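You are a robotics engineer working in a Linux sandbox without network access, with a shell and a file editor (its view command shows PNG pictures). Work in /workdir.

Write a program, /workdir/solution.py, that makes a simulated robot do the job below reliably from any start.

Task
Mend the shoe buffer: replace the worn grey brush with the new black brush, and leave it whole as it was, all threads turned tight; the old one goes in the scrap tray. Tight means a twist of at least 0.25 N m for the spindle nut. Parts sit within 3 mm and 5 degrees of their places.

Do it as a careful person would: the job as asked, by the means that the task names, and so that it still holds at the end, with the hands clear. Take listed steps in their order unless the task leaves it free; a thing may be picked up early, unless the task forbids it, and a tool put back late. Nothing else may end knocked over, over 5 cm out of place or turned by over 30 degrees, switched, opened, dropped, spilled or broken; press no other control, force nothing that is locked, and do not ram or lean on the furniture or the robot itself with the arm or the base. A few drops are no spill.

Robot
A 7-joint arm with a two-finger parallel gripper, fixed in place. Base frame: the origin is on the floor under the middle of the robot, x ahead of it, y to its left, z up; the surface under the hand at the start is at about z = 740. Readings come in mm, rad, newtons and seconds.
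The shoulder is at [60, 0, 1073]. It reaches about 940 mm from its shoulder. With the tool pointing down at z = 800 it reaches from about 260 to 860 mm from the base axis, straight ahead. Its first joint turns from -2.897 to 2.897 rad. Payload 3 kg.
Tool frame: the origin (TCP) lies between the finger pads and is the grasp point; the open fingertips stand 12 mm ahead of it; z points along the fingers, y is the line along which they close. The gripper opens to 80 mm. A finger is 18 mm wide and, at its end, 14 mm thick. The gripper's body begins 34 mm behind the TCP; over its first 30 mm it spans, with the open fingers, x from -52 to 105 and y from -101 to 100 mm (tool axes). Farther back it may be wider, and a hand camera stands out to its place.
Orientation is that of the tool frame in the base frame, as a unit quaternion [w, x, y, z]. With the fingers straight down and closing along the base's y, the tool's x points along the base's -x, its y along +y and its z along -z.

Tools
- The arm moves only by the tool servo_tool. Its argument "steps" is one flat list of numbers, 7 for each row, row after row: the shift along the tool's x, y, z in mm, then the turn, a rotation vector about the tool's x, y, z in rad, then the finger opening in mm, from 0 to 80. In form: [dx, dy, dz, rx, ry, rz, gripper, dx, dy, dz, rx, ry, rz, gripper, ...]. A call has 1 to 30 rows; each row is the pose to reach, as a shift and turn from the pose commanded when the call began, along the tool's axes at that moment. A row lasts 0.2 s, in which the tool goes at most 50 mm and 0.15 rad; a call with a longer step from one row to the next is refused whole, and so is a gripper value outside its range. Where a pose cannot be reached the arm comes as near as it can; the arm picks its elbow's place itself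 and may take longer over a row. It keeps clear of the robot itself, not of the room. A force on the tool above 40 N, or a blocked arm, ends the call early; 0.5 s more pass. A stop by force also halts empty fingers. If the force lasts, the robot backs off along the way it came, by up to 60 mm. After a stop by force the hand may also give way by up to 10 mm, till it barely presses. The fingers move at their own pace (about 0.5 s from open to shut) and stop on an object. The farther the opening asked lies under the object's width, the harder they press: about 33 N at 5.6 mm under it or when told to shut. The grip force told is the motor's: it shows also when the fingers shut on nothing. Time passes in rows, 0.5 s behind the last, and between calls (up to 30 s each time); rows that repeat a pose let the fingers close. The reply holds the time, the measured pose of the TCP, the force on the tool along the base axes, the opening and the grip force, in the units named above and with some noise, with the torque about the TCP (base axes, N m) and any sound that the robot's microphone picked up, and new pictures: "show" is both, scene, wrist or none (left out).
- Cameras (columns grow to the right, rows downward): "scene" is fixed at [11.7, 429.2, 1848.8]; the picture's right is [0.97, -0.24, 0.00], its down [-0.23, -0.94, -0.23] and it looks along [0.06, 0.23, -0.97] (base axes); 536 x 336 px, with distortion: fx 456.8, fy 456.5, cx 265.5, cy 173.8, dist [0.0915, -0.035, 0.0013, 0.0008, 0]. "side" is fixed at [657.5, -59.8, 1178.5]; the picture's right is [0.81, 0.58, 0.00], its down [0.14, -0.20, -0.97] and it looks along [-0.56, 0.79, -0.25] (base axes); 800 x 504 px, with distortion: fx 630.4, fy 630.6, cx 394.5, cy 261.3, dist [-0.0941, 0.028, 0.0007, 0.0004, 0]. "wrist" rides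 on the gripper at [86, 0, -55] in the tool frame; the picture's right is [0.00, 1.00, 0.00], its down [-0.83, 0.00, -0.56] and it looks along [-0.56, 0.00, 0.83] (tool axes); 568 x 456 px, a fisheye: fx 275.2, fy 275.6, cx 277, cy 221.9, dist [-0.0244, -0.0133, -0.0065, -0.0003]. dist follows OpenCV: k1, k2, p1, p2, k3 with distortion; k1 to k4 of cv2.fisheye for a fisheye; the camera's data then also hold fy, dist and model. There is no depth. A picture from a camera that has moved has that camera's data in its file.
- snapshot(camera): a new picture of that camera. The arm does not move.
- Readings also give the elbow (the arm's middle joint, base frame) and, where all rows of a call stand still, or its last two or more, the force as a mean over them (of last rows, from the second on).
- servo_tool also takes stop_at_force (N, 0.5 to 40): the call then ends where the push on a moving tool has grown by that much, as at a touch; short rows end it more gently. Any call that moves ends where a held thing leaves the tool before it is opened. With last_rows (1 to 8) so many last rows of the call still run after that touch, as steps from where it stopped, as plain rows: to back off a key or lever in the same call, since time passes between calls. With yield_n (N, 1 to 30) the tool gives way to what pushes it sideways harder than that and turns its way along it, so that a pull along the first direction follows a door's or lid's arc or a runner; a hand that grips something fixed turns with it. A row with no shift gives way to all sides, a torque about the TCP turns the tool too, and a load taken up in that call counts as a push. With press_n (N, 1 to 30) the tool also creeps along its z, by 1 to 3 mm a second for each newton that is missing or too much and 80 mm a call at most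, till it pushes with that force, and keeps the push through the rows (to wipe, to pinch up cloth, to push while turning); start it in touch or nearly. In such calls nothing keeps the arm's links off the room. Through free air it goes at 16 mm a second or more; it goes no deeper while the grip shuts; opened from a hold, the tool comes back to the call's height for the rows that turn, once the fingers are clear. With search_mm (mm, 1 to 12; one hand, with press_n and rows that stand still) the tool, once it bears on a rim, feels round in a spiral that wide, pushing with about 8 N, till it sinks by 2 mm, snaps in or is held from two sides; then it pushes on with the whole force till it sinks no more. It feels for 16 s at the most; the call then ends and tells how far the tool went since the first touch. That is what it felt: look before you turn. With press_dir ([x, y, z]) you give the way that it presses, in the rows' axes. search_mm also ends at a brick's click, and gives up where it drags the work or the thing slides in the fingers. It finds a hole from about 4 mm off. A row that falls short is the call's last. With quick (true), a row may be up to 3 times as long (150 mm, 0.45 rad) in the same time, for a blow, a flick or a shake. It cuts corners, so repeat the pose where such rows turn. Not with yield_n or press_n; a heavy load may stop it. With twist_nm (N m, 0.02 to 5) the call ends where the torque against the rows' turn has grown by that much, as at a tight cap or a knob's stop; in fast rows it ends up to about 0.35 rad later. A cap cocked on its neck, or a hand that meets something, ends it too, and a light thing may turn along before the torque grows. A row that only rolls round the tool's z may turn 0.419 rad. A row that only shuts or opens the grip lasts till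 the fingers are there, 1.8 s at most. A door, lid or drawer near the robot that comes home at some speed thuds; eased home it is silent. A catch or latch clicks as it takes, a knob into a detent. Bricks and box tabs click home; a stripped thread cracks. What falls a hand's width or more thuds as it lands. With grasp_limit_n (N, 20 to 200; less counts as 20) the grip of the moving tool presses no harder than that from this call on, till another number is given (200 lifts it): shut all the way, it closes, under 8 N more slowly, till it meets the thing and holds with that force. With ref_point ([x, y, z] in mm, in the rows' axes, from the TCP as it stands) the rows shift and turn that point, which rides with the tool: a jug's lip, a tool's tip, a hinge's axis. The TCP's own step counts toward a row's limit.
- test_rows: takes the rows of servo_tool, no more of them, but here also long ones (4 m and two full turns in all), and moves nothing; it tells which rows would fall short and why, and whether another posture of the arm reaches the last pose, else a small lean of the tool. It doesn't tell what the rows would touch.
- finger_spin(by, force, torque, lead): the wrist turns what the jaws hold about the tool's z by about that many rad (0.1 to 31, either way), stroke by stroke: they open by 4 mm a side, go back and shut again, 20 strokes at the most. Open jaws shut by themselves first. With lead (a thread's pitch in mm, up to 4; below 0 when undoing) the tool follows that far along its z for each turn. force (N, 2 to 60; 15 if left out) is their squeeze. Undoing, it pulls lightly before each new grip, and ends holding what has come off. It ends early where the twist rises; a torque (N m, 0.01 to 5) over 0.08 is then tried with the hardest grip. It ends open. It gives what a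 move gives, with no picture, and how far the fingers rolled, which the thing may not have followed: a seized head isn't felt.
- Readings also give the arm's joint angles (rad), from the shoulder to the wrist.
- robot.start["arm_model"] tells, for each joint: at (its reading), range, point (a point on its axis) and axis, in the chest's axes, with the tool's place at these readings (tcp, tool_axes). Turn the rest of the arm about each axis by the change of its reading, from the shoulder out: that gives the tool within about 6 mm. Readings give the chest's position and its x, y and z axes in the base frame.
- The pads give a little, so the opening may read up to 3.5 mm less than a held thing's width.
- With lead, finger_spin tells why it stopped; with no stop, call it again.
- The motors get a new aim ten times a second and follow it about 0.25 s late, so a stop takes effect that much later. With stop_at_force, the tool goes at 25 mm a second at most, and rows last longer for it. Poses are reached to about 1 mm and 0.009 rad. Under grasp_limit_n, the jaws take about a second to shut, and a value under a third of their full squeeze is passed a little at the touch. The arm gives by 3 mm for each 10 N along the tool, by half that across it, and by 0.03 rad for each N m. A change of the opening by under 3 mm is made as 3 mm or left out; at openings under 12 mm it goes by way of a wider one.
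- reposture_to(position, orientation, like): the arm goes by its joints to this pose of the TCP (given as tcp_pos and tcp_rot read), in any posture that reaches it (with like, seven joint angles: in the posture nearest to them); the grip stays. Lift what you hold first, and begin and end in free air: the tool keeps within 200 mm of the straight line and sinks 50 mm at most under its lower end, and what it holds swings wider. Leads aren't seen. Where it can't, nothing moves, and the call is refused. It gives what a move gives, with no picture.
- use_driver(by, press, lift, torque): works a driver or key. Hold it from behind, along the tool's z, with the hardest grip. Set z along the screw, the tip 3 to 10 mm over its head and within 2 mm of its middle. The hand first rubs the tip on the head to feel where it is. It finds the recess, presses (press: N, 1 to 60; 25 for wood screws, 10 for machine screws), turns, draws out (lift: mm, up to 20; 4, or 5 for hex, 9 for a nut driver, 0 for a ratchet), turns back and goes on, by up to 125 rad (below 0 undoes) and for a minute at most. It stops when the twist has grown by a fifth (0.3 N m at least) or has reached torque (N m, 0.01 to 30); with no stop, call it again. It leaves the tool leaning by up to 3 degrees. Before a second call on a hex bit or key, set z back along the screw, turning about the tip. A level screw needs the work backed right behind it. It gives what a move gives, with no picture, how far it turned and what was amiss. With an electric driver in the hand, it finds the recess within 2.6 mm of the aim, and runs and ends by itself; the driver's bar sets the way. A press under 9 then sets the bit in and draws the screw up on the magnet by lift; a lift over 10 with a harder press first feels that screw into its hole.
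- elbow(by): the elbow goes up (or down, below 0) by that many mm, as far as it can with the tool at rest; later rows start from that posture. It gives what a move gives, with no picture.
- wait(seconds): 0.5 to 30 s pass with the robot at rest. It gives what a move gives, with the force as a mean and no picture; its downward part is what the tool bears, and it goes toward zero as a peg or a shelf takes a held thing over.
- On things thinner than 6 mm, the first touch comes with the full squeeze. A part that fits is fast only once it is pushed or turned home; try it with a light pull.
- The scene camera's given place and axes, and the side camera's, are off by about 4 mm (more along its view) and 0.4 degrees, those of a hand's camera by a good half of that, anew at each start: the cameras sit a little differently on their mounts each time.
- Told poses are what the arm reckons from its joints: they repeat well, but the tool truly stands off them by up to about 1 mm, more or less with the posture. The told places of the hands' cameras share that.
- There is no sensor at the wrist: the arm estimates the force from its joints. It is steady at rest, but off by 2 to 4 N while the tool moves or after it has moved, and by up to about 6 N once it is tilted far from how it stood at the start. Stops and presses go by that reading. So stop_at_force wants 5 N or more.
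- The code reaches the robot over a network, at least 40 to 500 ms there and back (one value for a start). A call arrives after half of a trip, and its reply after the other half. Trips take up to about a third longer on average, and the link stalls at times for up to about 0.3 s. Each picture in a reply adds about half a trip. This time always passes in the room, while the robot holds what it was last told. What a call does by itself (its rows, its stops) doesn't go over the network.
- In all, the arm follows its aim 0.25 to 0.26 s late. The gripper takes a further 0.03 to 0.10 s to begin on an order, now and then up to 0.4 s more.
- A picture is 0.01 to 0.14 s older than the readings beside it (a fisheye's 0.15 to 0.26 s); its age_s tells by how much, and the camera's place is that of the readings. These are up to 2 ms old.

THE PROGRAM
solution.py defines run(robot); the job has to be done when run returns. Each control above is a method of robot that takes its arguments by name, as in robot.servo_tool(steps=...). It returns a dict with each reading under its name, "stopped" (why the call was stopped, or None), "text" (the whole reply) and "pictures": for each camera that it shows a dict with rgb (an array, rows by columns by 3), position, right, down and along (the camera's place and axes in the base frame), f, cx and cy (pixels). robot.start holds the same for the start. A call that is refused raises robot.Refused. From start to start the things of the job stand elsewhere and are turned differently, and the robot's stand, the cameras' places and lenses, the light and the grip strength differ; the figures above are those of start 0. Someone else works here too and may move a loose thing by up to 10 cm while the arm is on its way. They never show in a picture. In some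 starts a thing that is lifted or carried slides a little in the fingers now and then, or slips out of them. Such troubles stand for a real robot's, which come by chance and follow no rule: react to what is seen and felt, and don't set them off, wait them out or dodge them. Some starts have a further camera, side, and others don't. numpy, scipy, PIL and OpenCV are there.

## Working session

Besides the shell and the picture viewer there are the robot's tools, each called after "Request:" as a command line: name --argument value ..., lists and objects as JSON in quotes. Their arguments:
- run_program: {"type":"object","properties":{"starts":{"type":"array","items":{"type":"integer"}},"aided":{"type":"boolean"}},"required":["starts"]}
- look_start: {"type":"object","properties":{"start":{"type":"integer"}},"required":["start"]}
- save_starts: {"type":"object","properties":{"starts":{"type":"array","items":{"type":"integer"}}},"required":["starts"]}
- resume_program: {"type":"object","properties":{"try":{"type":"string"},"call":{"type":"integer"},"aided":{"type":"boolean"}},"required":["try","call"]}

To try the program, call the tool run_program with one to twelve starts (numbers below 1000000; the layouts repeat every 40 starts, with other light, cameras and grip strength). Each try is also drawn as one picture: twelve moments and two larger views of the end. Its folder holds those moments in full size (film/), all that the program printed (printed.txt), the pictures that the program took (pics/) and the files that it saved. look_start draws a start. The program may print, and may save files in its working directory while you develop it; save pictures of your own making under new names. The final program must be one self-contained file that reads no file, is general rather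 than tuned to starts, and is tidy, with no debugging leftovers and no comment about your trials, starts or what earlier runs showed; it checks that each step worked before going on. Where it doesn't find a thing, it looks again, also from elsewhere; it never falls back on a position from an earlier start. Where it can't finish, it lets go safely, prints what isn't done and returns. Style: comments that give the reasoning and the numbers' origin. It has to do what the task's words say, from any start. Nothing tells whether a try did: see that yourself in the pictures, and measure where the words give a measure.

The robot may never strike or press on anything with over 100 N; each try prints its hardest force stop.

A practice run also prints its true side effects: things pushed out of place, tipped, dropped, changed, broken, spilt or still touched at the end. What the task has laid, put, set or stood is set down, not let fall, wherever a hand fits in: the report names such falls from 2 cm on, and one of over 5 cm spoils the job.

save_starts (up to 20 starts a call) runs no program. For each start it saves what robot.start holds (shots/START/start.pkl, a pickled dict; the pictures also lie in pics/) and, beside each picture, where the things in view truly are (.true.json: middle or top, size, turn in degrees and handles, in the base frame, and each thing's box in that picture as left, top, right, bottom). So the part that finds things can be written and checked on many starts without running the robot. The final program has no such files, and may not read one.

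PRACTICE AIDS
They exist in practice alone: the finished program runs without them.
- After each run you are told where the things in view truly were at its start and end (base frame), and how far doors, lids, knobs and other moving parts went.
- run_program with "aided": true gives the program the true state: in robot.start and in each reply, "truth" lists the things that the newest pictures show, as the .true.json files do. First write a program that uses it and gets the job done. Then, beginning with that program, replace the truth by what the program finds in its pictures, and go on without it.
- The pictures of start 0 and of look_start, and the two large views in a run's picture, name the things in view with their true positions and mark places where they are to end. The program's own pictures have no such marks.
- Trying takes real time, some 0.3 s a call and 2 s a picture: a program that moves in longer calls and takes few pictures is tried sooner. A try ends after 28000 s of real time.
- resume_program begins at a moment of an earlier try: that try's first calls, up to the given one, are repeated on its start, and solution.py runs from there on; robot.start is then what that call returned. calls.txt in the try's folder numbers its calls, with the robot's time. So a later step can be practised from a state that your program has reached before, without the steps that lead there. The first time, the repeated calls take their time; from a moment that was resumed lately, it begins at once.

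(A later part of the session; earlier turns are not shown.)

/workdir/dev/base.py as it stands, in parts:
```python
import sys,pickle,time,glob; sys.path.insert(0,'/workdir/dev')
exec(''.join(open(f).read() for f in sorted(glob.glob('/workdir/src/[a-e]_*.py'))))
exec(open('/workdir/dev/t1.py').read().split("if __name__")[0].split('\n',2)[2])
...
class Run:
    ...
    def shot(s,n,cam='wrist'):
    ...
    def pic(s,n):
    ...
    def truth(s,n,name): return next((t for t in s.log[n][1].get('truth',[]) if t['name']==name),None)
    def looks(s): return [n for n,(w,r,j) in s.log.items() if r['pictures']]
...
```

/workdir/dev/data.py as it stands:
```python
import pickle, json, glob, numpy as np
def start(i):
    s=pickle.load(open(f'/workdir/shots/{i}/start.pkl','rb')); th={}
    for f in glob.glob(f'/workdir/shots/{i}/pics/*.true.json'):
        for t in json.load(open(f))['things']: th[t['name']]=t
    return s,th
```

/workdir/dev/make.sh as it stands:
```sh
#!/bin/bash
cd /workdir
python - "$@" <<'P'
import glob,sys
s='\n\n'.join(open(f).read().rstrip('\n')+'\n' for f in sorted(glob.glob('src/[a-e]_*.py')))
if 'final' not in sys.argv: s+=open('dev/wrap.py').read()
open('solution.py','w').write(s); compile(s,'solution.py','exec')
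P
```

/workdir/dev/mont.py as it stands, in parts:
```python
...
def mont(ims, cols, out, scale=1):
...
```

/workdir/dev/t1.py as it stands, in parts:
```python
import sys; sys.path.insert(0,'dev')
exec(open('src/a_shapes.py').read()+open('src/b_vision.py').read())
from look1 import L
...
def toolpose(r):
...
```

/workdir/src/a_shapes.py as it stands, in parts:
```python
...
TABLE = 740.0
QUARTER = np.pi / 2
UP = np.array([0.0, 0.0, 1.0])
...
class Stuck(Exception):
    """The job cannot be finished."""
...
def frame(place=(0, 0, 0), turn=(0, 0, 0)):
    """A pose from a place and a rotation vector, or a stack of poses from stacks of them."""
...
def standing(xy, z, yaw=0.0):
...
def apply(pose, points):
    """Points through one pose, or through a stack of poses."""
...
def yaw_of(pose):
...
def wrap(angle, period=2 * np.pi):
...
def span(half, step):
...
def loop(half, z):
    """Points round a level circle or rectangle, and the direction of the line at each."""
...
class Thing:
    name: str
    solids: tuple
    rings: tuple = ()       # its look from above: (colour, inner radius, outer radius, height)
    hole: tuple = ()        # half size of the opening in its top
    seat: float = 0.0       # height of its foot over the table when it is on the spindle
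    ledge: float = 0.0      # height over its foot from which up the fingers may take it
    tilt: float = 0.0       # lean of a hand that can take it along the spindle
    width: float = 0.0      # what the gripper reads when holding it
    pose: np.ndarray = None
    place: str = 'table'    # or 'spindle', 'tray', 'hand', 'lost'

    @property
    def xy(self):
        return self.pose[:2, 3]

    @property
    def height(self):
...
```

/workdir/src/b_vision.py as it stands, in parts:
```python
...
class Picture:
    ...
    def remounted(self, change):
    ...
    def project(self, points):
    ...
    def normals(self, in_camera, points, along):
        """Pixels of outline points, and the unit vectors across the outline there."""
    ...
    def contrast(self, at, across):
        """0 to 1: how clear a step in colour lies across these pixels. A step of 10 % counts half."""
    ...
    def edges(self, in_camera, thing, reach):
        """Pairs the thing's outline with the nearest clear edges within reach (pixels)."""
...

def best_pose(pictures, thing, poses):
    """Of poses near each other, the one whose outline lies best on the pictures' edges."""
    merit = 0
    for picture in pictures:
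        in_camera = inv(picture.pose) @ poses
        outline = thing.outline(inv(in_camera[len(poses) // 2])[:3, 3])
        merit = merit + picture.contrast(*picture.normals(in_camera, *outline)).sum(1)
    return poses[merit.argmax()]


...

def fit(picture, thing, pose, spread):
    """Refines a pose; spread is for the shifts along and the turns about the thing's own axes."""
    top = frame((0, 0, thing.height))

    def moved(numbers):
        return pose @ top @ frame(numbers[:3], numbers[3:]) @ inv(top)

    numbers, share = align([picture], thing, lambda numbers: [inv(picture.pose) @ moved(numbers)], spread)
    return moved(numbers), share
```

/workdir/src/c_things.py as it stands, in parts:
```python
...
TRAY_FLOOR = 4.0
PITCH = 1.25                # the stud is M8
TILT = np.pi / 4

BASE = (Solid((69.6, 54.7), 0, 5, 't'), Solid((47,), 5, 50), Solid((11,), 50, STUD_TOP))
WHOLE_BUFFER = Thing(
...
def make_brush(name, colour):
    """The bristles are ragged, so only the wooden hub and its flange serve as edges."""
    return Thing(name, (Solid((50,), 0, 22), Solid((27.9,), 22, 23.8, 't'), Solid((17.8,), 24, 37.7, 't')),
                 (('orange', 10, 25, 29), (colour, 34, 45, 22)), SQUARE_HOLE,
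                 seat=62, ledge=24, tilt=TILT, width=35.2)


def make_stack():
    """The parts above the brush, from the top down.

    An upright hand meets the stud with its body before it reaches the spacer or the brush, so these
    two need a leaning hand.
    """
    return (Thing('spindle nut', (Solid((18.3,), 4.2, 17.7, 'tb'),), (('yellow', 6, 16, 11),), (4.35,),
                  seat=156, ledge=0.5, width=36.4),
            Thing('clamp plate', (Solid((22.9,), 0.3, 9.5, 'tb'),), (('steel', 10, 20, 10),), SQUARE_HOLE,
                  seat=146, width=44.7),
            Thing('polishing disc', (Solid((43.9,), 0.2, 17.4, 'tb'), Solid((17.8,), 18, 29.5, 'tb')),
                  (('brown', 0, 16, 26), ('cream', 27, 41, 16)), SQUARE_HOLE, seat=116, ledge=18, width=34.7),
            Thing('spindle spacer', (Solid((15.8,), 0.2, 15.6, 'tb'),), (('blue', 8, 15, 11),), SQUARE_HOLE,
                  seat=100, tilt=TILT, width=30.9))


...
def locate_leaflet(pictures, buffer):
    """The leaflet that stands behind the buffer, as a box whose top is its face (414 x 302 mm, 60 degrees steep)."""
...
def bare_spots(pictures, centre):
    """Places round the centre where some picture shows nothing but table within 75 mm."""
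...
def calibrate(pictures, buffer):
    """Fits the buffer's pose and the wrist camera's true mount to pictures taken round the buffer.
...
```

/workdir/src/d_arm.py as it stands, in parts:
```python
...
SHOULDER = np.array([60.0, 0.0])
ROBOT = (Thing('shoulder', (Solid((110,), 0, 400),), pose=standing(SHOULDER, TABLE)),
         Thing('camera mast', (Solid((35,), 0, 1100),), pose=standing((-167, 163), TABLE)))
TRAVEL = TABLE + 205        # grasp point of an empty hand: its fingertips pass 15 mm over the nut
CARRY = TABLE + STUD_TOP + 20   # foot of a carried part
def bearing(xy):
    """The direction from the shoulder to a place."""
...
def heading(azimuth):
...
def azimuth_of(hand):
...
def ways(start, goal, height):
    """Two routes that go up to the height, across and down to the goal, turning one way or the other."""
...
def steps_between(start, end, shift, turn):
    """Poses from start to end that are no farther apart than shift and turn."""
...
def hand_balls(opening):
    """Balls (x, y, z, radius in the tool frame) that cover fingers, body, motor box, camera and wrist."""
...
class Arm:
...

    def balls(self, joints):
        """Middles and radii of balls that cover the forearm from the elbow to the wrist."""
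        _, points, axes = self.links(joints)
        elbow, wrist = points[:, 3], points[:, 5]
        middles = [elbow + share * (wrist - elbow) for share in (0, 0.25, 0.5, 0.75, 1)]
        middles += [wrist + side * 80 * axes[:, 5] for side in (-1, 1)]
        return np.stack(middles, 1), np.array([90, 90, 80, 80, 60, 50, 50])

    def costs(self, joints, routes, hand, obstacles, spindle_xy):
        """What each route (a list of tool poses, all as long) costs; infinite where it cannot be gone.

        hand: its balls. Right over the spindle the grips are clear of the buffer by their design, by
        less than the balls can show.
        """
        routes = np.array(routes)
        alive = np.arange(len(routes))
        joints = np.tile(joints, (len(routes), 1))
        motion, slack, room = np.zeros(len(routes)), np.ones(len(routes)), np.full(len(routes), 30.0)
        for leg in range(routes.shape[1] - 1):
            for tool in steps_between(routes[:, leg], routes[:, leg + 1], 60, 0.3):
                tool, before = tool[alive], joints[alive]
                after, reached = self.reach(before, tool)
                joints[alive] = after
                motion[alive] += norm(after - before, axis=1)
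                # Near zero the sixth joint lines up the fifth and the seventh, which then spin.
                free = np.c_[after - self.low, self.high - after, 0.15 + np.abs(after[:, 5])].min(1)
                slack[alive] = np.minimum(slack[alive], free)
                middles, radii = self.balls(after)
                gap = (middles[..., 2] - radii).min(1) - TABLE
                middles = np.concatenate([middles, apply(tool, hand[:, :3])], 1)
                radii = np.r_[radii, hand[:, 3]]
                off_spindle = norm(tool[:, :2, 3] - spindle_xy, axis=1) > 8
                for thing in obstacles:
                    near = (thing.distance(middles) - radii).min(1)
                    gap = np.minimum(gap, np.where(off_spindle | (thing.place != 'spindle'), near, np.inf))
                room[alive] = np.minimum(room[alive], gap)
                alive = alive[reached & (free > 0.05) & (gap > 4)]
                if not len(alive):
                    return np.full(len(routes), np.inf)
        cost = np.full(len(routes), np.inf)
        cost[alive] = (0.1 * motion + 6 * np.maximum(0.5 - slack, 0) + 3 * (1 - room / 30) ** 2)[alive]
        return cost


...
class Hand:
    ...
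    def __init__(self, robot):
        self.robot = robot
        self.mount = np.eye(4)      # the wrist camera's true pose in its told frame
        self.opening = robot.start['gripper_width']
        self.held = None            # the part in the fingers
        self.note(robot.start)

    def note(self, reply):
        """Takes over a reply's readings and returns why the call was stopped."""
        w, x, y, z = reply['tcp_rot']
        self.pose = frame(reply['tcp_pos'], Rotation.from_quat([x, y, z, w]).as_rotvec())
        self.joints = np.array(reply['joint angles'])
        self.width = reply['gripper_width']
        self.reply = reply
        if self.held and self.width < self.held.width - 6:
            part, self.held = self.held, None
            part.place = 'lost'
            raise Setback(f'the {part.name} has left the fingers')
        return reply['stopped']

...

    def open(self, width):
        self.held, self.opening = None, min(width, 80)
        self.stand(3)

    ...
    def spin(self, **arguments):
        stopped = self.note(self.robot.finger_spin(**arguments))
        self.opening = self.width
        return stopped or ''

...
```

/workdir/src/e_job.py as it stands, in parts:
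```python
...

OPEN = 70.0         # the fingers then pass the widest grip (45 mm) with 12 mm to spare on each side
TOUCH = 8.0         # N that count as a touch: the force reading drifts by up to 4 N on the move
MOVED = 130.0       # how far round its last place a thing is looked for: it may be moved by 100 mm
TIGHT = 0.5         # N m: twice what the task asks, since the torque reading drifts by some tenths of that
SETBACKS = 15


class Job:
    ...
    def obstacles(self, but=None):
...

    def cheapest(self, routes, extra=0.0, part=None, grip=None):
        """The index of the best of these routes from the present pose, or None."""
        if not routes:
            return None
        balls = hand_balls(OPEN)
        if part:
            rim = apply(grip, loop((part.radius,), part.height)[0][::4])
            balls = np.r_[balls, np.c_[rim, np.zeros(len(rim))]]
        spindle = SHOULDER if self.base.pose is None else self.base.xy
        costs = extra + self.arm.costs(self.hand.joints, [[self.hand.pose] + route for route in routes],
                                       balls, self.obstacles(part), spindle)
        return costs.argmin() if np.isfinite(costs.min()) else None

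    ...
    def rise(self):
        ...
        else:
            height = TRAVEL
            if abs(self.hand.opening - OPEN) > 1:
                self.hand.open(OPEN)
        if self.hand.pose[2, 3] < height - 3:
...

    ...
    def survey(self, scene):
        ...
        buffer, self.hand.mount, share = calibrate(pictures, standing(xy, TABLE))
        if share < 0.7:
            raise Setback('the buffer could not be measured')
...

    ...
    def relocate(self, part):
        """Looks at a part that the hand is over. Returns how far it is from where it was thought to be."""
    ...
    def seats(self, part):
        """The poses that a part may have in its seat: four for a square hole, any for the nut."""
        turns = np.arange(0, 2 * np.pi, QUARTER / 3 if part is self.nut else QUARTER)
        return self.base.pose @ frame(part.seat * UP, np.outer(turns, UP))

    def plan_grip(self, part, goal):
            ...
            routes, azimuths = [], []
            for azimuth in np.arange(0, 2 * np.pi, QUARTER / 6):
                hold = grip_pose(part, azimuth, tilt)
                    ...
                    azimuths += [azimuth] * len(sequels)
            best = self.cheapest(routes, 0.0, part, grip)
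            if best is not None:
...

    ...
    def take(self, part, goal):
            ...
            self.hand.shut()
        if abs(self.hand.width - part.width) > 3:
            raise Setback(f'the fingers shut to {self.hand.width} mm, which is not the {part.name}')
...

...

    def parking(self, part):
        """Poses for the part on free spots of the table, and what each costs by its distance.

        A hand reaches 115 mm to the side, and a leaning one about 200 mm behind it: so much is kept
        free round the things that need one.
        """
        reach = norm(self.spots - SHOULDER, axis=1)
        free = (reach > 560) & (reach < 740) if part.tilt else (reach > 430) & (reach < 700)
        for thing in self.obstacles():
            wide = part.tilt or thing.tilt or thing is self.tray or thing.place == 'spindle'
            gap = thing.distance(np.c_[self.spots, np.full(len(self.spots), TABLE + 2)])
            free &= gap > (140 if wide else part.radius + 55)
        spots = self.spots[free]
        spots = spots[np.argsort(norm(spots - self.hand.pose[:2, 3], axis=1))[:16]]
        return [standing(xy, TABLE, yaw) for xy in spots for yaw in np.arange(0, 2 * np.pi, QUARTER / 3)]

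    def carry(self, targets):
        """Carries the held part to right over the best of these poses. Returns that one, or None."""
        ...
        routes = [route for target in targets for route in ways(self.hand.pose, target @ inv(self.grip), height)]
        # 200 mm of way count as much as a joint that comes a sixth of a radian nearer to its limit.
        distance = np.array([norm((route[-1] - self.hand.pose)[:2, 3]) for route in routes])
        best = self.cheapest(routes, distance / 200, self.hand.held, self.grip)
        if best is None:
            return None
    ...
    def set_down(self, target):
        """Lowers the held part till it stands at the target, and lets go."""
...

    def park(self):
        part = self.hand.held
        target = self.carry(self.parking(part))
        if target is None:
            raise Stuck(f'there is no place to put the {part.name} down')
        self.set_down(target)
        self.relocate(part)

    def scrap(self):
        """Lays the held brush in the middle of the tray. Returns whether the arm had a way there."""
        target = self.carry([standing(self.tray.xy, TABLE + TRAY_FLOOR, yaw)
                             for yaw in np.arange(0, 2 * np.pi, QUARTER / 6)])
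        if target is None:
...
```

Request:
resume_program --try "014_start0" --call 136 --aided true

```text
start 0: the program ran to its end; ended at 496 s after 25 calls; force stops 0; side effects: sb felt is still touched; picture: runs/015_start0/film.png
truly, at the start (base frame, mm): black brush middle [271.0, 790.0, 759.0], turned 78.0 degrees; spindle spacer middle [70.0, 690.0, 848.0], turned 0.0 degrees; polishing disc middle [70.0, 690.0, 871.0], turned 0.0 degrees; clamp plate middle [70.0, 690.0, 891.0], turned 0.0 degrees; spindle nut middle [70.0, 690.0, 905.0], turned 0.0 degrees; worn grey brush middle [70.0, 690.0, 821.0], turned 0.0 degrees; scrap top [260.0, 615.0, 744.0], turned 0.0 degrees
truly, at the end (base frame, mm): black brush middle [71.0, 690.0, 821.0], turned 90.0 degrees; spindle spacer middle [71.0, 690.0, 848.0], turned 0.0 degrees; polishing disc middle [-110.0, 540.0, 755.0], turned 30.0 degrees; clamp plate middle [-140.0, 660.0, 745.0], turned 0.0 degrees; spindle nut middle [70.0, 481.0, 749.0], turned 13.0 degrees; worn grey brush middle [260.0, 618.0, 763.0], turned -31.0 degrees; scrap top [260.0, 615.0, 744.0], turned 0.0 degrees; scrap tray middle [260.0, 615.0, 752.0], turned 0.0 degrees; shoe buffer leaflet middle [-35.0, 962.0, 873.0], turned -1.0 degrees
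shut [-109.2  540.4  771.6] 29.5 28.1 [0.8, 1.3, 0.6] [([-110.0, 540.0, 755.0], 30.0, 0)]
look [-109.2  540.4  771.6] 29.5 28.0 [0.8, 1.3, 0.6] [([-110.0, 540.0, 755.0], 30.0, 0)]
lift [-109.1  540.2  801.1] 29.5 28.3 [-0.3, 1.4, -2.5] [([-110.0, 540.0, 785.0], 30.0, 0)]
0 [-109.4  540.3  771.4] 29.0 33.2 [0.6, 1.0, -0.9] [([-110.0, 540.0, 755.0], 30.0, 0)]
30 [-109.3  540.8  771.6] 29.0 32.8 [1.1, 0.6, -1.9] [([-110.0, 540.0, 755.0], 30.0, 0)]
45 [-108.6  540.4  771.5] 29.0 33.2 [0.1, 0.1, -0.7] [([-110.0, 540.0, 755.0], 30.0, 0)]
90 [-109.3  540.4  771.8] 29.5 27.9 [2.3, 1.7, -0.7] [([-110.0, 540.0, 755.0], 30.0, 0)]
limit [-108.9  540.3  771.5] 30.5 18.1 [-0.2, 2.1, -2.0] [([-110.0, 540.0, 755.0], 30.0, 0)]
```

```bash
cd /workdir; cat >> dev/base.py <<'E'
def rebuild(R,n):
    class F: start=R.start
    job=Job(F); w,r,j=R.log[n]; job.hand.note(r); job.hand.mount=j['mount']; job.base.pose=j['base']; job.grip=j['grip']
    for t in (*job.parts,job.tray):
        t.pose,t.place=j['poses'][t.name]
        if t.name==j['held']: job.hand.held=t
    ns=[k for k in R.looks() if R.log[k][0].startswith('survey') and 'search' not in R.log[k][0]][-5:]
    pics=[Picture(R.shot(0,'scene'))]+[Picture(R.shot(k),j['mount'],toolpose(R.log[k][1]),80) for k in ns]
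    job.fixtures=[*ROBOT,locate_leaflet(pics,job.base.pose)]; job.spots=bare_spots(pics,job.base.xy); job.pics=pics
    return job
def overlay(job,p):
    im=p.lens['rgb'].copy()
    for q in p.project(np.c_[job.spots,np.full(len(job.spots),740)]): cv2.circle(im,tuple(q.round().astype(int)),1,(255,0,0),-1)
    cv2.polylines(im,[p.project(apply(job.fixtures[-1].pose,np.array([[-207,-151,0],[207,-151,0],[207,151,0],[-207,151,0.]]))).round().astype(np.int32)],True,(255,0,255),2)
    return im
E
cat > /tmp/x.py <<'E'
exec(open('dev/base.py').read())
ims=[]
for name,n in (('014_start1',45),('014_start2',29),('014_start7',101),('014_start4',90),('014_start4',240)):
    R=Run(name); job=rebuild(R,n); print(name,job.hand.joints,job.hand.pose[:3,3],len(job.spots)); ims.append(overlay(job,job.pics[0]))
    if job.hand.held: print(np.array([t[:2,3] for t in job.parking(job.hand.held)[::12]]).T)
mont(ims,3,'view/m.png')
E
python /tmp/x.py; grep -vE 'locate' runs/014_start4/trace.txt | sed -n '/^ 88 /,/^150 /p' | cut -c1-170
```

```text
014_start1 [-0.29  0.48  0.74  1.89 -0.4   0.93 -1.98] [640.2 230.6 945.4] 436
[[430.05 520.05 460.05 430.05 490.05 400.05 520.05 370.05 430.05 460.05 400.05 490.05 370.05 430.05 400.05 340.05]
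 [380.39 470.39 440.39 410.39 470.39 380.39 500.39 350.39 440.39 470.39 410.39 500.39 380.39 470.39 440.39 350.39]]
014_start2 [-0.93  0.57  0.51  1.67 -0.32  0.99 -3.64] [ 650.7 -324.9  946.1] 442
[[ 501.17  531.17  591.17  561.17  741.17  501.17  651.17  531.17  621.17  681.17  591.17  711.17  471.17  561.17  741.17  501.17]
 [-173.32 -143.32 -113.32 -113.32 -113.32 -143.32  -83.32 -113.32  -83.32  -83.32  -83.32  -83.32 -143.32  -83.32  -83.32 -113.32]]
014_start7 [ 0.35  0.63  0.24  1.54 -1.09  1.08 -1.23] [737.5 280.7 972.7] 381
[]
014_start4 [ 0.33  0.55  0.19  1.68 -1.16  0.82 -1.33] [737.8 282.3 971.9] 402
[[410.39 410.39]
 [610.92 640.92]]
014_start4 [ 0.19  0.27 -0.04  1.92  0.01  0.94  0.21] [666.8  89.6 990.1] 402
 88 370.2 take.shut [738.  282.1 841.6] az -30 t 44.9 F [-1.  -0.6 -1.3] w 35.3 |  
 89 373.4 take.rise.travel [737.9 282.2 972. ] az -30 t 44.9 F [-1.7  0.9 -1.5] w 35.3 |  
 90 374.3 measure_grip.look.look [737.8 282.3 971.9] az -30 t 44.9 F [-1.7  1.1 -1.4] w 35.3 |  
       plan 48 feasible 0 best inf 0.2s
       plan 48 feasible 10 best 0.13 0.2s
 91 379.4 park.carry.travel [408.1 610.3 970.6] az -1 t 44.8 F [-1.5  0.5 -2.2] w 35.3 |  
 92 382.0 park.set_down.travel [408.5 610.6 823.5] az -0 t 45.2 F [-1.6  0.6 -1.2] w 35.3 |  
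 93 382.9 park.set_down.measure_grip.look.look [408.6 610.5 823.7] az -0 t 45.2 F [-1.6  0.7 -1.3] w 35.3 |  
 94 386.6 park.set_down.feel [407.  610.2 779.5] az -0 t 44.9 F [-1.6  1.3 -0.9] w 35.3 |  
 95 388.2 park.set_down.open [407.1 610.1 779.5] az -0 t 44.9 F [-1.5  0.9 -0.7] w 70.2 |  
 96 392.0 park.set_down.rise.travel [407.8 610.1 944.2] az -0 t 44.8 F [ 1.1  0.6 -2. ] w 70.2 |  
  SETBACK the worn grey brush needs another grip
       plan 48 feasible 23 best 0.15 0.2s
 98 396.5 take.approach.travel [409.5 610.8 970.2] az -30 t 0.4 F [-1.8  0.2 -0.8] w 70.2 |  
100 400.8 take.approach.close_in.travel [409.5 611.1 822. ] az -30 t -0.1 F [-0.9  0.  -0.1] w 70.2 |  
102 405.2 take.approach.close_in.feel [410.5 610.7 776.9] az -30 t -0.1 F [-0.4 -1.5 -0.5] w 70.2 |  
103 407.0 take.shut [410.5 610.6 776.7] az -30 t -0.1 F [-1.4 -1.6 -0.4] w 35.3 |  
104 411.4 take.rise.travel [410.7 611.4 969.7] az -30 t -0.1 F [-1.5  0.  -0.3] w 35.3 |  
105 412.3 measure_grip.look.look [410.6 611.4 969.6] az -30 t -0.1 F [-1.4  0.  -0.2] w 35.3 |  
       plan 48 feasible 0 best inf 0.2s
       plan 48 feasible 22 best 0.05 0.2s
106 415.0 park.carry.travel [409.3 611.  967.5] az -30 t -2.1 F [ 0.5  0.3 -0.5] w 35.3 |  
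107 417.6 park.set_down.travel [409.2 611.1 820. ] az -30 t -2.0 F [-1.3 -0.1 -1.4] w 35.3 |  
108 418.5 park.set_down.measure_grip.look.look [409.2 611.2 820.3] az -30 t -2.0 F [-1.2 -0.2 -1.3] w 35.3 |  
109 421.9 park.set_down.feel [408.7 611.3 777.5] az -30 t -2.4 F [-0.8 -2.   4.5] w 35.3 |  
110 424.3 park.set_down.open [408.8 611.1 777.4] az -30 t -2.4 F [-0.7 -0.3  0.1] w 70.2 |  
111 428.1 park.set_down.rise.travel [409.3 610.7 942.9] az -30 t -2.4 F [-1.2 -0.4 -0.3] w 70.2 |  
  SETBACK the worn grey brush needs another grip
       plan 48 feasible 23 best 0.06 0.3s
113 431.4 take.approach.travel [408.9 612.4 970. ] az -30 t -0.3 F [-2.  -0.9  0.1] w 70.2 |  
115 435.8 take.approach.close_in.travel [410.  612.4 821.8] az -30 t 0.3 F [-0.9 -1.4 -0.1] w 70.2 |  
117 439.9 take.approach.close_in.feel [408.8 612.2 777.6] az -30 t 0.1 F [-0.8 -0.8  0.3] w 70.2 |  
118 441.9 take.shut [408.8 612.  777.3] az -30 t 0.1 F [-0.5 -0.7  0.5] w 35.3 |  
119 444.2 take.rise.travel [408.6 611.7 863.2] az -30 t 0.1 F [-0.7  0.1  0. ] w 0.0 | stopped in row 8: the held thing left the tool; the commande stopped in row 8: the 
  SETBACK the worn grey brush has left the fingers
120 446.0 rise.open [408.5 611.9 863.2] az -30 t 0.1 F [-0.8  0.2  0.3] w 69.8 |  
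121 448.4 rise.travel [408.5 611.4 945. ] az -30 t 0.1 F [-1.2 -0.5  0.7] w 69.8 |  
       plan 2 feasible 1 best 0.17 0.1s
122 453.5 search.go.travel [740.8 282.  974.6] az -158 t 0.2 F [-0.5 -1.1 -0.1] w 69.8 |  
123 454.4 search.look [740.7 282.2 974.8] az -158 t 0.2 F [-0.5 -1.2  0. ] w 69.8 |  
124 455.9 search.lookouts.go_home.travel [740.8 282.  989.9] az -158 t 0.2 F [-0.4 -0.2 -0.6] w 69.8 |  
125 458.5 search.lookouts.go_home.travel [ 503.8  182.1 1099.9] az -158 t -0.0 F [-0.2 -0.6  0.6] w 69.8 |  
126 459.8 search.lookouts.go_home.reposture [ 503.2  183.3 1099.7] az -158 t -0.0 F [-0.4 -0.6 -0.9] w 69.8 |  
127 460.7 search.lookouts.look [ 503.4  183.  1099.8] az -158 t -0.0 F [-0.5 -0.6 -1.1] w 69.8 |  
       plan 2 feasible 1 best 0.08 0.1s
128 464.7 search.look_at.go.travel [ 356.9  515.7 1058.3] az -120 t 0.4 F [-1.5  0.8 -0.2] w 69.8 |  
129 465.7 search.look_at.look [ 357.1  515.5 1058.5] az -120 t 0.2 F [-1.4  0.6 -0.3] w 69.8 |  
       plan 48 feasible 22 best 0.11 0.2s
130 468.0 take.approach.travel [405.7 609.2 969.5] az -120 t 0.1 F [1.1 0.5 0.9] w 69.8 |  
132 472.4 take.approach.close_in.travel [406.2 609.1 822.8] az -120 t 0.0 F [-1.3 -0.8 -0.5] w 69.8 |  
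134 476.8 take.approach.close_in.feel [405.7 609.4 776.8] az -120 t 0.1 F [-1.5  0.6 -0.5] w 69.8 |  
135 478.6 take.shut [405.7 609.4 776.8] az -120 t 0.1 F [-0.9  0.8 -0.2] w 35.3 |  
136 483.0 take.rise.travel [405.3 608.7 969.3] az -120 t 0.1 F [-1.1  0.4 -0.4] w 35.3 |  
137 483.9 measure_grip.look.look [405.3 608.7 969.1] az -120 t 0.1 F [-1.2  0.4 -0.5] w 35.3 |  
       plan 48 feasible 0 best inf 0.3s
       plan 48 feasible 22 best 0.06 0.3s
138 486.7 park.carry.travel [411.8 612.2 967.7] az -127 t -0.3 F [ 0.4 -0.9 -0.2] w 35.3 |  
139 489.3 park.set_down.travel [410.6 610.5 821.5] az -127 t 0.3 F [-1.6  0.7  0. ] w 35.3 |  
140 490.3 park.set_down.measure_grip.look.look [410.6 610.5 821.7] az -127 t 0.3 F [-1.6  0.9 -0.1] w 35.3 |  
141 493.9 park.set_down.feel [410.9 611.8 776.7] az -127 t 0.3 F [-1.8 -1.9  4.5] w 35.3 |  
142 495.9 park.set_down.open [410.9 611.7 776.8] az -127 t 0.3 F [-1.6  0.3  0. ] w 70.2 |  
143 499.9 park.set_down.rise.travel [410.3 611.  942.5] az -127 t 0.3 F [-1.1  0.  -0.2] w 70.2 |  
  SETBACK the worn grey brush needs another grip
       plan 48 feasible 23 best 0.07 0.2s
145 503.0 take.approach.travel [410.2 612.  970.2] az -120 t -0.3 F [-0.8 -0.8  0.2] w 70.2 |  
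147 507.5 take.approach.close_in.travel [411.3 611.7 821.9] az -120 t -0.0 F [-1.1 -0.7 -0.6] w 70.2 |  
149 511.6 take.approach.close_in.feel [410.3 611.9 777.8] az -120 t -0.1 F [-1.3  0.7 -0.3] w 70.2 |  
150 513.6 take.shut [410.4 612.1 778. ] az -120 t 0.2 F [-1.1  0.1  0.4] w 35.3 |  
```

View /workdir/view/m.png

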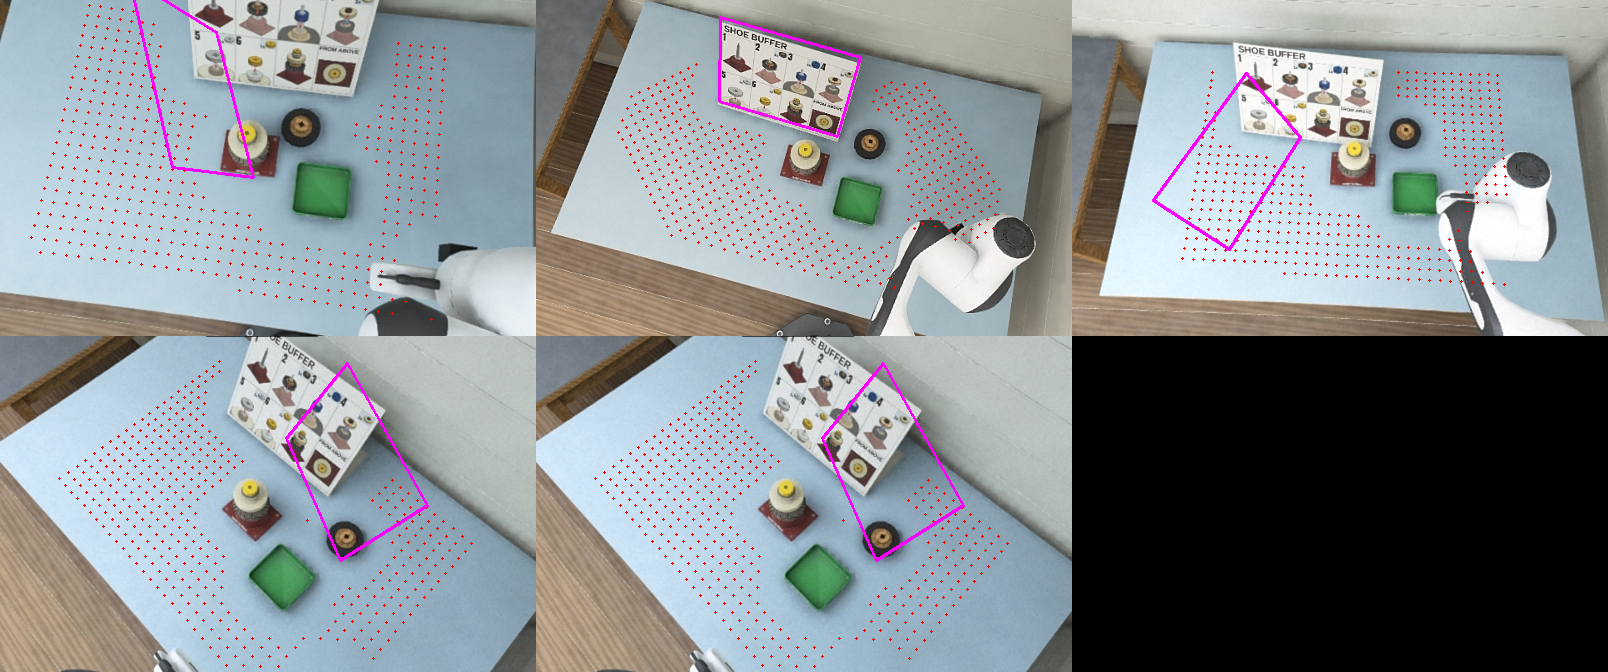

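```bash
cd /workdir; cat > dev/sub.py <<'E'
def sub(f,a,b):
    f='/workdir/src/'+{'a':'a_shapes','b':'b_vision','c':'c_things','d':'d_arm','e':'e_job'}[f]+'.py'
    s=open(f).read(); assert s.count(a)==1,(f,s.count(a),a); open(f,'w').write(s.replace(a,b))
def between(f,a,b,new):
    f='/workdir/src/'+{'a':'a_shapes','b':'b_vision','c':'c_things','d':'d_arm','e':'e_job'}[f]+'.py'
    s=open(f).read(); assert s.count(a)==1,(f,a); i=s.index(a); j=s.index(b,i+1) if b else len(s); open(f,'w').write(s[:i]+new+s[j:])
E
python - <<'E'
exec(open('/workdir/dev/sub.py').read())
between('b','def best_pose(','def fit(','''def merits(pictures, thing, poses):
    """For poses so near each other that the same edges show: how well the outline lies on the pictures' edges."""
    merit = 0
    for picture in pictures:
        in_camera = inv(picture.pose) @ poses
        outline = thing.outline(inv(in_camera[len(poses) // 2])[:3, 3])
        merit = merit + picture.contrast(*picture.normals(in_camera, *outline)).sum(1)
    return merit


def best_pose(pictures, thing, poses):
    return poses[merits(pictures, thing, poses).argmax()]


def best_yaw(pictures, thing, pose, period=QUARTER):
    poses = pose @ frame(turn=np.outer(span(period / 2, 0.025), UP))
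    merit = [merits(pictures, thing, near) for near in np.array_split(poses, len(poses) // 5)]
    return poses[np.concatenate(merit).argmax()]


''')
sub('a','''    width: float = 0.0      # what the gripper reads when holding it
''','')
sub('c',", tilt=TILT, width=35.2)",", tilt=TILT)")
sub('c',"seat=156, ledge=0.5, width=36.4)","seat=156, ledge=0.5)")
sub('c',"seat=146, width=44.7)","seat=146)")
sub('c',"ledge=18, width=34.7)","ledge=18)")
sub('c',"tilt=TILT, width=30.9))","tilt=TILT))")
sub('c','''TILT = np.pi / 4
''','''TILT = np.pi / 4
GRIPS = (22, 50)            # the grips are 31 to 45 wide and the disc's gives by 6; the bare spindle has 17 at most
''')
sub('d',"self.width < self.held.width - 6","self.width < GRIPS[0]")
sub('d',"self.opening = robot.start['gripper_width']","self.opening = OPEN")
sub('d',"self.opening = self.width","self.opening = min(self.width, OPEN)")
sub('d','''    def open(self, width):
        self.held, self.opening = None, min(width, 80)''','''    def open(self):
        self.held, self.opening = None, OPEN''')
sub('e','''OPEN = 70.0         # the fingers then pass the widest grip (45 mm) with 12 mm to spare on each side
''','')
sub('d','''TRAVEL = TABLE''','''OPEN = 70.0                 # the fingers then pass the widest grip with 12 mm to spare on each side
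TRAVEL = TABLE''')
f='/workdir/src/e_job.py'; s=open(f).read().replace('.open(OPEN)','.open()').replace("abs(self.hand.opening - OPEN) > 1","self.hand.opening < OPEN"); open(f,'w').write(s)
sub('e',"if abs(self.hand.width - part.width) > 3:","if not GRIPS[0] < self.hand.width < GRIPS[1]:")
sub('d','''                # Near zero the sixth joint lines up the fifth and the seventh, which then spin.
                free = np.c_[after - self.low, self.high - after, 0.15 + np.abs(after[:, 5])].min(1)
                slack[alive] = np.minimum(slack[alive], free)
''','''                # A route may begin at a joint's limit, as long as it leads away from it.
                free = np.where(self.slack(after) < self.slack(before) - 0.005, self.slack(after), 1)
                slack[alive] = np.minimum(slack[alive], free)
''')
sub('d','''        cost = np.full(len(routes), np.inf)
''','''        slack = np.minimum(slack, self.slack(joints))
        cost = np.full(len(routes), np.inf)
''')
sub('d','''    def balls(self, joints):''','''    def slack(self, joints):
        """How far postures are from a limit. Near zero the sixth joint lines up its neighbours, which then spin."""
        return np.c_[joints - self.low, self.high - joints, 0.15 + np.abs(joints[:, 5])].min(1)

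    def balls(self, joints):''')
between('e','    def parking(','    def carry(','''    def parking(self, part):
        """The free spots of the table for the part, the best first.

        The fingers need 45 mm beside it. A leaning hand is low for 140 mm behind them, so that much is
        better left round the things that need one, and round the tray.
        """
        reach = norm(self.spots - SHOULDER, axis=1)
        free = (reach > 540) & (reach < 760) if part.tilt else (reach > 400) & (reach < 720)
        drawback = norm(self.spots - self.hand.pose[:2, 3], axis=1)
        for thing in self.obstacles():
            gap = thing.distance(np.c_[self.spots, np.full(len(self.spots), TABLE + 2)]) - part.radius
            free &= gap > 45
            if part.tilt or thing.tilt or thing is self.tray:
                drawback += 3 * np.maximum(140 - gap, 0)
        return self.spots[free][np.argsort(drawback[free])]

''')
sub('e','''        # 200 mm of way count as much as a joint that comes a sixth of a radian nearer to its limit.
        distance = np.array([norm((route[-1] - self.hand.pose)[:2, 3]) for route in routes])
        best = self.cheapest(routes, distance / 200, self.hand.held, self.grip)
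''','''        best = self.cheapest(routes, self.hand.held, self.grip)
''')
sub('e',"def cheapest(self, routes, extra=0.0, part=None, grip=None):","def cheapest(self, routes, part=None, grip=None):")
sub('e','''        if not routes:
            return None
''','')
sub('e','''        costs = extra + self.arm.costs(self.hand.joints, [[self.hand.pose] + route for route in routes],
                                       balls, self.obstacles(part), spindle)''','''        costs = self.arm.costs(self.hand.joints, [[self.hand.pose] + route for route in routes],
                               balls, self.obstacles(part), spindle)''')
sub('e',"self.cheapest(routes, 0.0, part, grip)","self.cheapest(routes, part, grip)")
between('e','    def park(self','    def scrap(','''    def park(self):
        part = self.hand.held
        spots = self.parking(part)
        for first in range(0, len(spots), 8):
            target = self.carry([standing(xy, TABLE, yaw) for xy in spots[first:first + 8] for yaw in ROUND[::2]])
            if target is not None:
                self.set_down(target)
                return self.relocate(part)
        raise Stuck(f'there is no place to put the {part.name} down')

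''')
sub('e','''[standing(self.tray.xy, TABLE + TRAY_FLOOR, yaw)
                             for yaw in np.arange(0, 2 * np.pi, QUARTER / 6)])''','''[standing(self.tray.xy, TABLE + TRAY_FLOOR, yaw) for yaw in ROUND])''')
sub('e',"for azimuth in np.arange(0, 2 * np.pi, QUARTER / 6):","for azimuth in ROUND:")
sub('e',"turns = np.arange(0, 2 * np.pi, QUARTER / 3 if part is self.nut else QUARTER)","turns = ROUND[::2] if part is self.nut else ROUND[::6]")
sub('e',"SETBACKS = 15\n","ROUND = np.radians(np.arange(0, 360, 15))\nSETBACKS = 15\n")
E
cat > /tmp/x.py <<'E'
exec(open('dev/base.py').read())
ims=[]
for name in ('014_start1','014_start2','014_start7','014_start4','014_start0'):
    R=Run(name); ns=R.looks()[:5]; pics=[R.pic(n) for n in ns]; t=R.truth(ns[1],'spindle nut'); xy=toolpose(R.log[ns[1]][1])[:2,3]
    b,m,s=calibrate(pics,standing(xy,740)); print(name,xy-t['centre'][:2],b[:2,3]-t['centre'][:2],wrap(np.degrees(yaw_of(b))-t['yaw'],180),m[:3,3],s)
    if b[:2,1]@heading(bearing(xy))<0: b=b@frame(turn=np.pi*UP)
    class J: pass
    pics=[Picture(R.shot(0,'scene'))]+[p.remounted(m) for p in pics]; J.fixtures=[locate_leaflet(pics,b)]; J.spots=bare_spots(pics,xy); ims.append(overlay(J,pics[0]))
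mont(ims,3,'view/m.png')
E
python /tmp/x.py
```

```text
014_start1 [ 0.7 -0.1] [0.08 0.44] -0.17579725121834144 [-1.14  0.03 -3.81] 0.837160751565762
014_start2 [ 1.5 -3.4] [0.18 1.67] 0.1590859635398374 [ 0.12 -0.24 -1.77] 0.801255230125523
014_start7 [ 6.5 -2.1] [ 0.31 -1.76] 0.007807377580093089 [-0.65 -0.93  1.55] 0.8096234309623431
014_start4 [ 3.  -2.2] [0.4  0.89] -0.025292783894940385 [0.54 1.86 0.44] 0.8233438485804416
014_start0 [0.9 2.5] [1.39 0.43] 0.10854345647291552 [-1.28  0.98 -2.67] 0.8198952879581152
```

View /workdir/view/m.png

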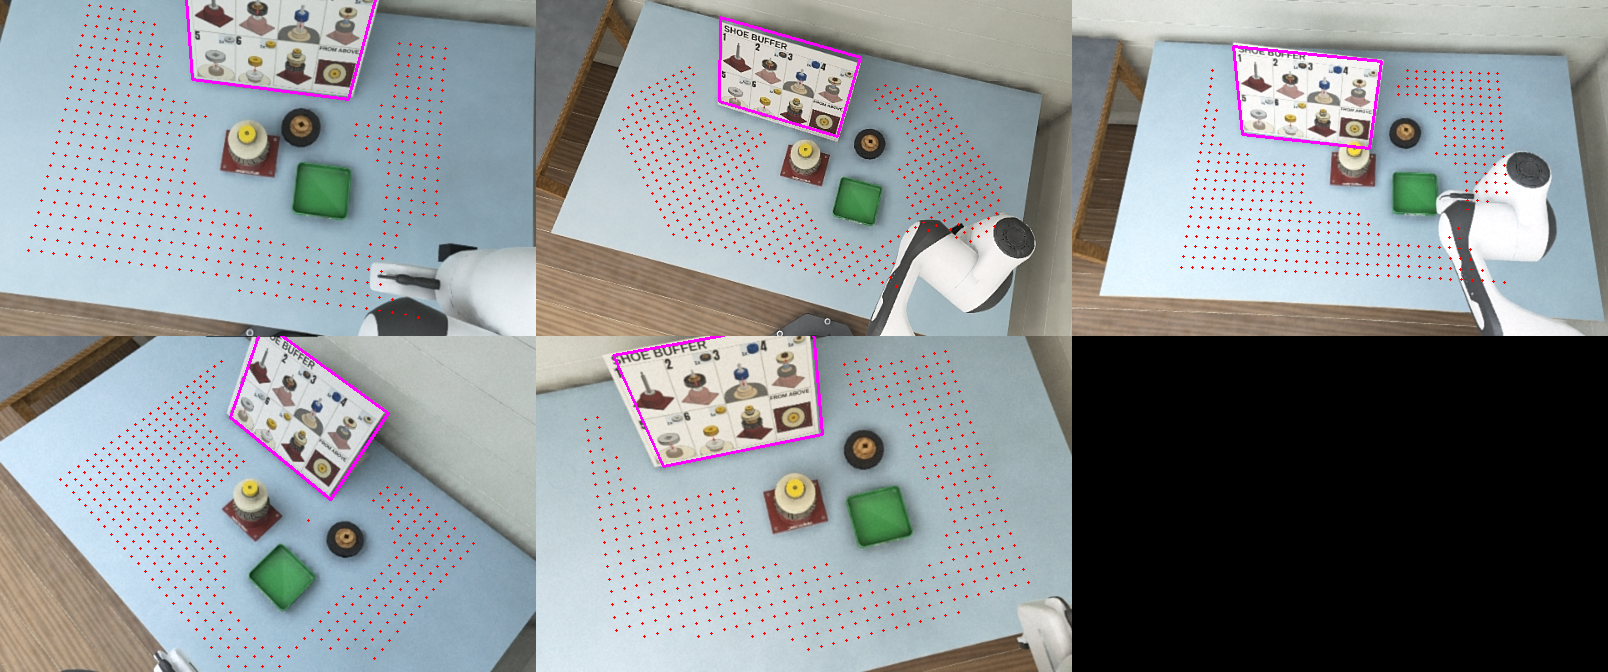

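```bash
cd /workdir; cat > /tmp/x.py <<'E'
exec(open('dev/base.py').read())
def why(job,route,part,grip):
    balls=hand_balls(OPEN); rim=apply(grip,loop((part.radius,),part.height)[0][::4]); balls=np.r_[balls,np.c_[rim,np.zeros(len(rim))]]
    A=job.arm; q=job.hand.joints[None]; route=[job.hand.pose]+route; worst=(99,)
    for leg,(a,b) in enumerate(zip(route,route[1:])):
        for t in steps_between(a,b,60,.3):
            q,ok=A.reach(q,t[None])
            if not ok[0]: return 'unreached',leg,t[:3,3],q[0]
            m,r=A.balls(q); m=np.r_[m[0],apply(t,balls[:,:3])]; r=np.r_[r,balls[:,3]]
            for th in job.obstacles(part):
                if th.place=='spindle' and norm(t[:2,3]-job.base.xy)<8: continue
                d=th.distance(m)-r
                if d.min()<worst[0]: worst=(round(d.min(),1),th.name,int(d.argmin()),leg)
    return worst,q[0],A.slack(q)
if __name__=='__main__':
  for name,n in (('014_start7',101),('014_start4',90)):
    R=Run(name); j=R.log[n][2]; j['base']=j['base']@frame(turn=QUARTER*UP)
    if j['base'][:2,1]@heading(bearing(j['base'][:2,3]))<0: j['base']=j['base']@frame(turn=np.pi*UP)
    job=rebuild(R,n); print(job.hand.joints)
    for yaw in ROUND:
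        g=standing(job.tray.xy,744,yaw)@inv(job.grip); r=ways(job.hand.pose,g,972)[0]
        if abs(wrap(azimuth_of(g)-bearing(job.tray.xy)))<2: print(np.degrees(wrap(azimuth_of(g)-bearing(job.tray.xy))).round(),why(job,r,job.worn,job.grip))
E
cp /tmp/x.py dev/why.py; python dev/why.py
```

```text
[ 0.35  0.63  0.24  1.54 -1.09  1.08 -1.23]
-53.0 ((np.float64(5.3), 'scrap tray', 7, 3), array([ 0.17,  0.64,  0.08,  2.02, -1.58,  0.69, -0.73]), array([0.84]))
-38.0 ((np.float64(5.3), 'scrap tray', 7, 3), array([ 0.11,  0.62,  0.08,  2.05, -1.9 ,  0.54, -0.69]), array([0.69]))
-23.0 ((np.float64(5.3), 'scrap tray', 7, 3), array([ 0.01,  0.62,  0.13,  2.04, -2.26,  0.42, -0.62]), array([0.57]))
-8.0 ((np.float64(5.3), 'scrap tray', 7, 3), array([-0.2 ,  0.65,  0.31,  2.01, -2.62,  0.34, -0.59]), array([0.24]))
7.0 ((np.float64(5.3), 'scrap tray', 7, 3), array([-0.72,  0.88,  0.76,  2.  , -2.71,  0.31, -1.1 ]), array([0.15]))
22.0 ((np.float64(5.3), 'scrap tray', 7, 3), array([-0.8 ,  1.01,  0.81,  1.89, -2.78,  0.09, -1.35]), array([0.08]))
37.0 ((np.float64(5.3), 'scrap tray', 7, 3), array([-0.77,  1.08,  0.75,  1.74, -2.65, -0.18, -1.71]), array([0.21]))
52.0 ('unreached', 2, array([662.99,  87.27, 972.  ]), array([-0.51,  0.68,  0.47,  1.59, -2.47, -0.58, -1.69]))
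67.0 ('unreached', 2, array([672.88, 111.04, 972.09]), array([-0.28,  0.65,  0.2 ,  1.58, -2.25, -0.58, -1.79]))
82.0 ('unreached', 2, array([686.34, 144.78, 972.21]), array([-0.05,  0.58, -0.01,  1.69, -2.  , -0.58, -1.79]))
97.0 ('unreached', 2, array([694.13, 164.15, 972.28]), array([ 0.01,  0.57, -0.02,  1.71, -1.96, -0.58, -1.73]))
112.0 ('unreached', 1, array([701.76, 183.64, 972.35]), array([-0.79,  0.71,  0.97,  2.06, -1.26,  0.04, -2.69]))
-113.0 ((np.float64(-1.7), 'base', 58, 3), array([ 0.25,  0.88,  0.1 ,  1.52, -0.73,  1.34, -0.58]), array([0.84]))
-98.0 ((np.float64(5.3), 'scrap tray', 7, 3), array([ 0.25,  0.8 ,  0.1 ,  1.68, -0.9 ,  1.18, -0.66]), array([0.93]))
-83.0 ((np.float64(5.3), 'scrap tray', 7, 3), array([ 0.23,  0.73,  0.1 ,  1.83, -1.09,  1.01, -0.71]), array([1.]))
-68.0 ((np.float64(5.3), 'scrap tray', 7, 3), array([ 0.21,  0.68,  0.09,  1.94, -1.32,  0.85, -0.73]), array([1.]))
[ 0.33  0.55  0.19  1.68 -1.16  0.82 -1.33]
114.0 ('unreached', 1, array([709.51, 204.96, 972.  ]), array([ 0.14,  0.51, -0.07,  1.79, -1.86, -0.34, -1.57]))
-111.0 ((np.float64(1.6), 'base', 58, 3), array([ 0.29,  0.87,  0.05,  1.55, -0.71,  1.3 , -0.61]), array([0.86]))
-96.0 ((np.float64(4.0), 'scrap tray', 9, 3), array([ 0.29,  0.79,  0.05,  1.71, -0.89,  1.13, -0.67]), array([0.94]))
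-81.0 ((np.float64(4.0), 'scrap tray', 9, 3), array([ 0.28,  0.72,  0.04,  1.85, -1.09,  0.96, -0.72]), array([1.01]))
-66.0 ((np.float64(4.0), 'scrap tray', 9, 3), array([ 0.26,  0.67,  0.03,  1.96, -1.33,  0.79, -0.73]), array([0.94]))
-51.0 ((np.float64(4.0), 'scrap tray', 9, 3), array([ 0.22,  0.63,  0.01,  2.02, -1.61,  0.63, -0.72]), array([0.78]))
-36.0 ((np.float64(4.0), 'scrap tray', 9, 3), array([ 0.16,  0.62,  0.02,  2.04, -1.94,  0.49, -0.66]), array([0.64]))
-21.0 ((np.float64(4.0), 'scrap tray', 9, 3), array([ 0.05,  0.62,  0.09,  2.03, -2.32,  0.39, -0.57]), array([0.54]))
-6.0 ((np.float64(4.0), 'scrap tray', 9, 3), array([-0.22,  0.67,  0.33,  2.  , -2.68,  0.32, -0.58]), array([0.18]))
9.0 ((np.float64(4.0), 'scrap tray', 9, 3), array([-0.74,  0.91,  0.78,  1.98, -2.72,  0.28, -1.15]), array([0.14]))
24.0 ((np.float64(4.0), 'scrap tray', 9, 3), array([-0.81,  1.04,  0.82,  1.86, -2.73,  0.06, -1.47]), array([0.14]))
39.0 ((np.float64(4.0), 'scrap tray', 9, 3), array([-0.74,  1.08,  0.68,  1.75, -2.37, -0.23, -2.02]), array([0.35]))
54.0 ('unreached', 2, array([676.77, 121.07, 972.  ]), array([-0.25,  0.55,  0.19,  1.76, -2.09, -0.58, -1.76]))
69.0 ('unreached', 2, array([683.34, 137.03, 972.  ]), array([-0.05,  0.58, -0.03,  1.7 , -1.99, -0.58, -1.81]))
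84.0 ('unreached', 2, array([692.83, 161.21, 972.  ]), array([-0.02,  0.58, -0.  ,  1.7 , -1.99, -0.58, -1.73]))
99.0 ('unreached', 1, array([702.14, 185.49, 972.  ]), array([-0.83,  0.77,  1.03,  2.05, -1.3 ,  0.09, -2.7 ]))
```

```bash
cd /workdir; python - <<'E'
exec(open('/workdir/dev/sub.py').read())
sub('d',"hand, obstacles, spindle_xy):","hand, obstacles):")
sub('d','''        hand: its balls. Right over the spindle the grips are clear of the buffer by their design, by
        less than the balls can show.''','''        hand: its balls. Right over the spindle or the tray the grips are clear of them by their design,
        but by less than the balls can show.''')
sub('d','''                off_spindle = norm(tool[:, :2, 3] - spindle_xy, axis=1) > 8
''','')
sub('d','''                    near = (thing.distance(middles) - radii).min(1)
                    gap = np.minimum(gap, np.where(off_spindle | (thing.place != 'spindle'), near, np.inf))
''','''                    beside = norm(tool[:, :2, 3] - thing.xy, axis=1) > 8
                    gap = np.minimum(gap, np.where(beside, (thing.distance(middles) - radii).min(1), np.inf))
''')
sub('e','''        spindle = SHOULDER if self.base.pose is None else self.base.xy
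        costs = self.arm.costs(self.hand.joints, [[self.hand.pose] + route for route in routes],
                               balls, self.obstacles(part), spindle)''','''        costs = self.arm.costs(self.hand.joints, [[self.hand.pose] + route for route in routes],
                               balls, self.obstacles(part))''')
sub('e',"if share < 0.7:","if share < 0.74:")
E
dev/make.sh
```

```text
(no output)
```

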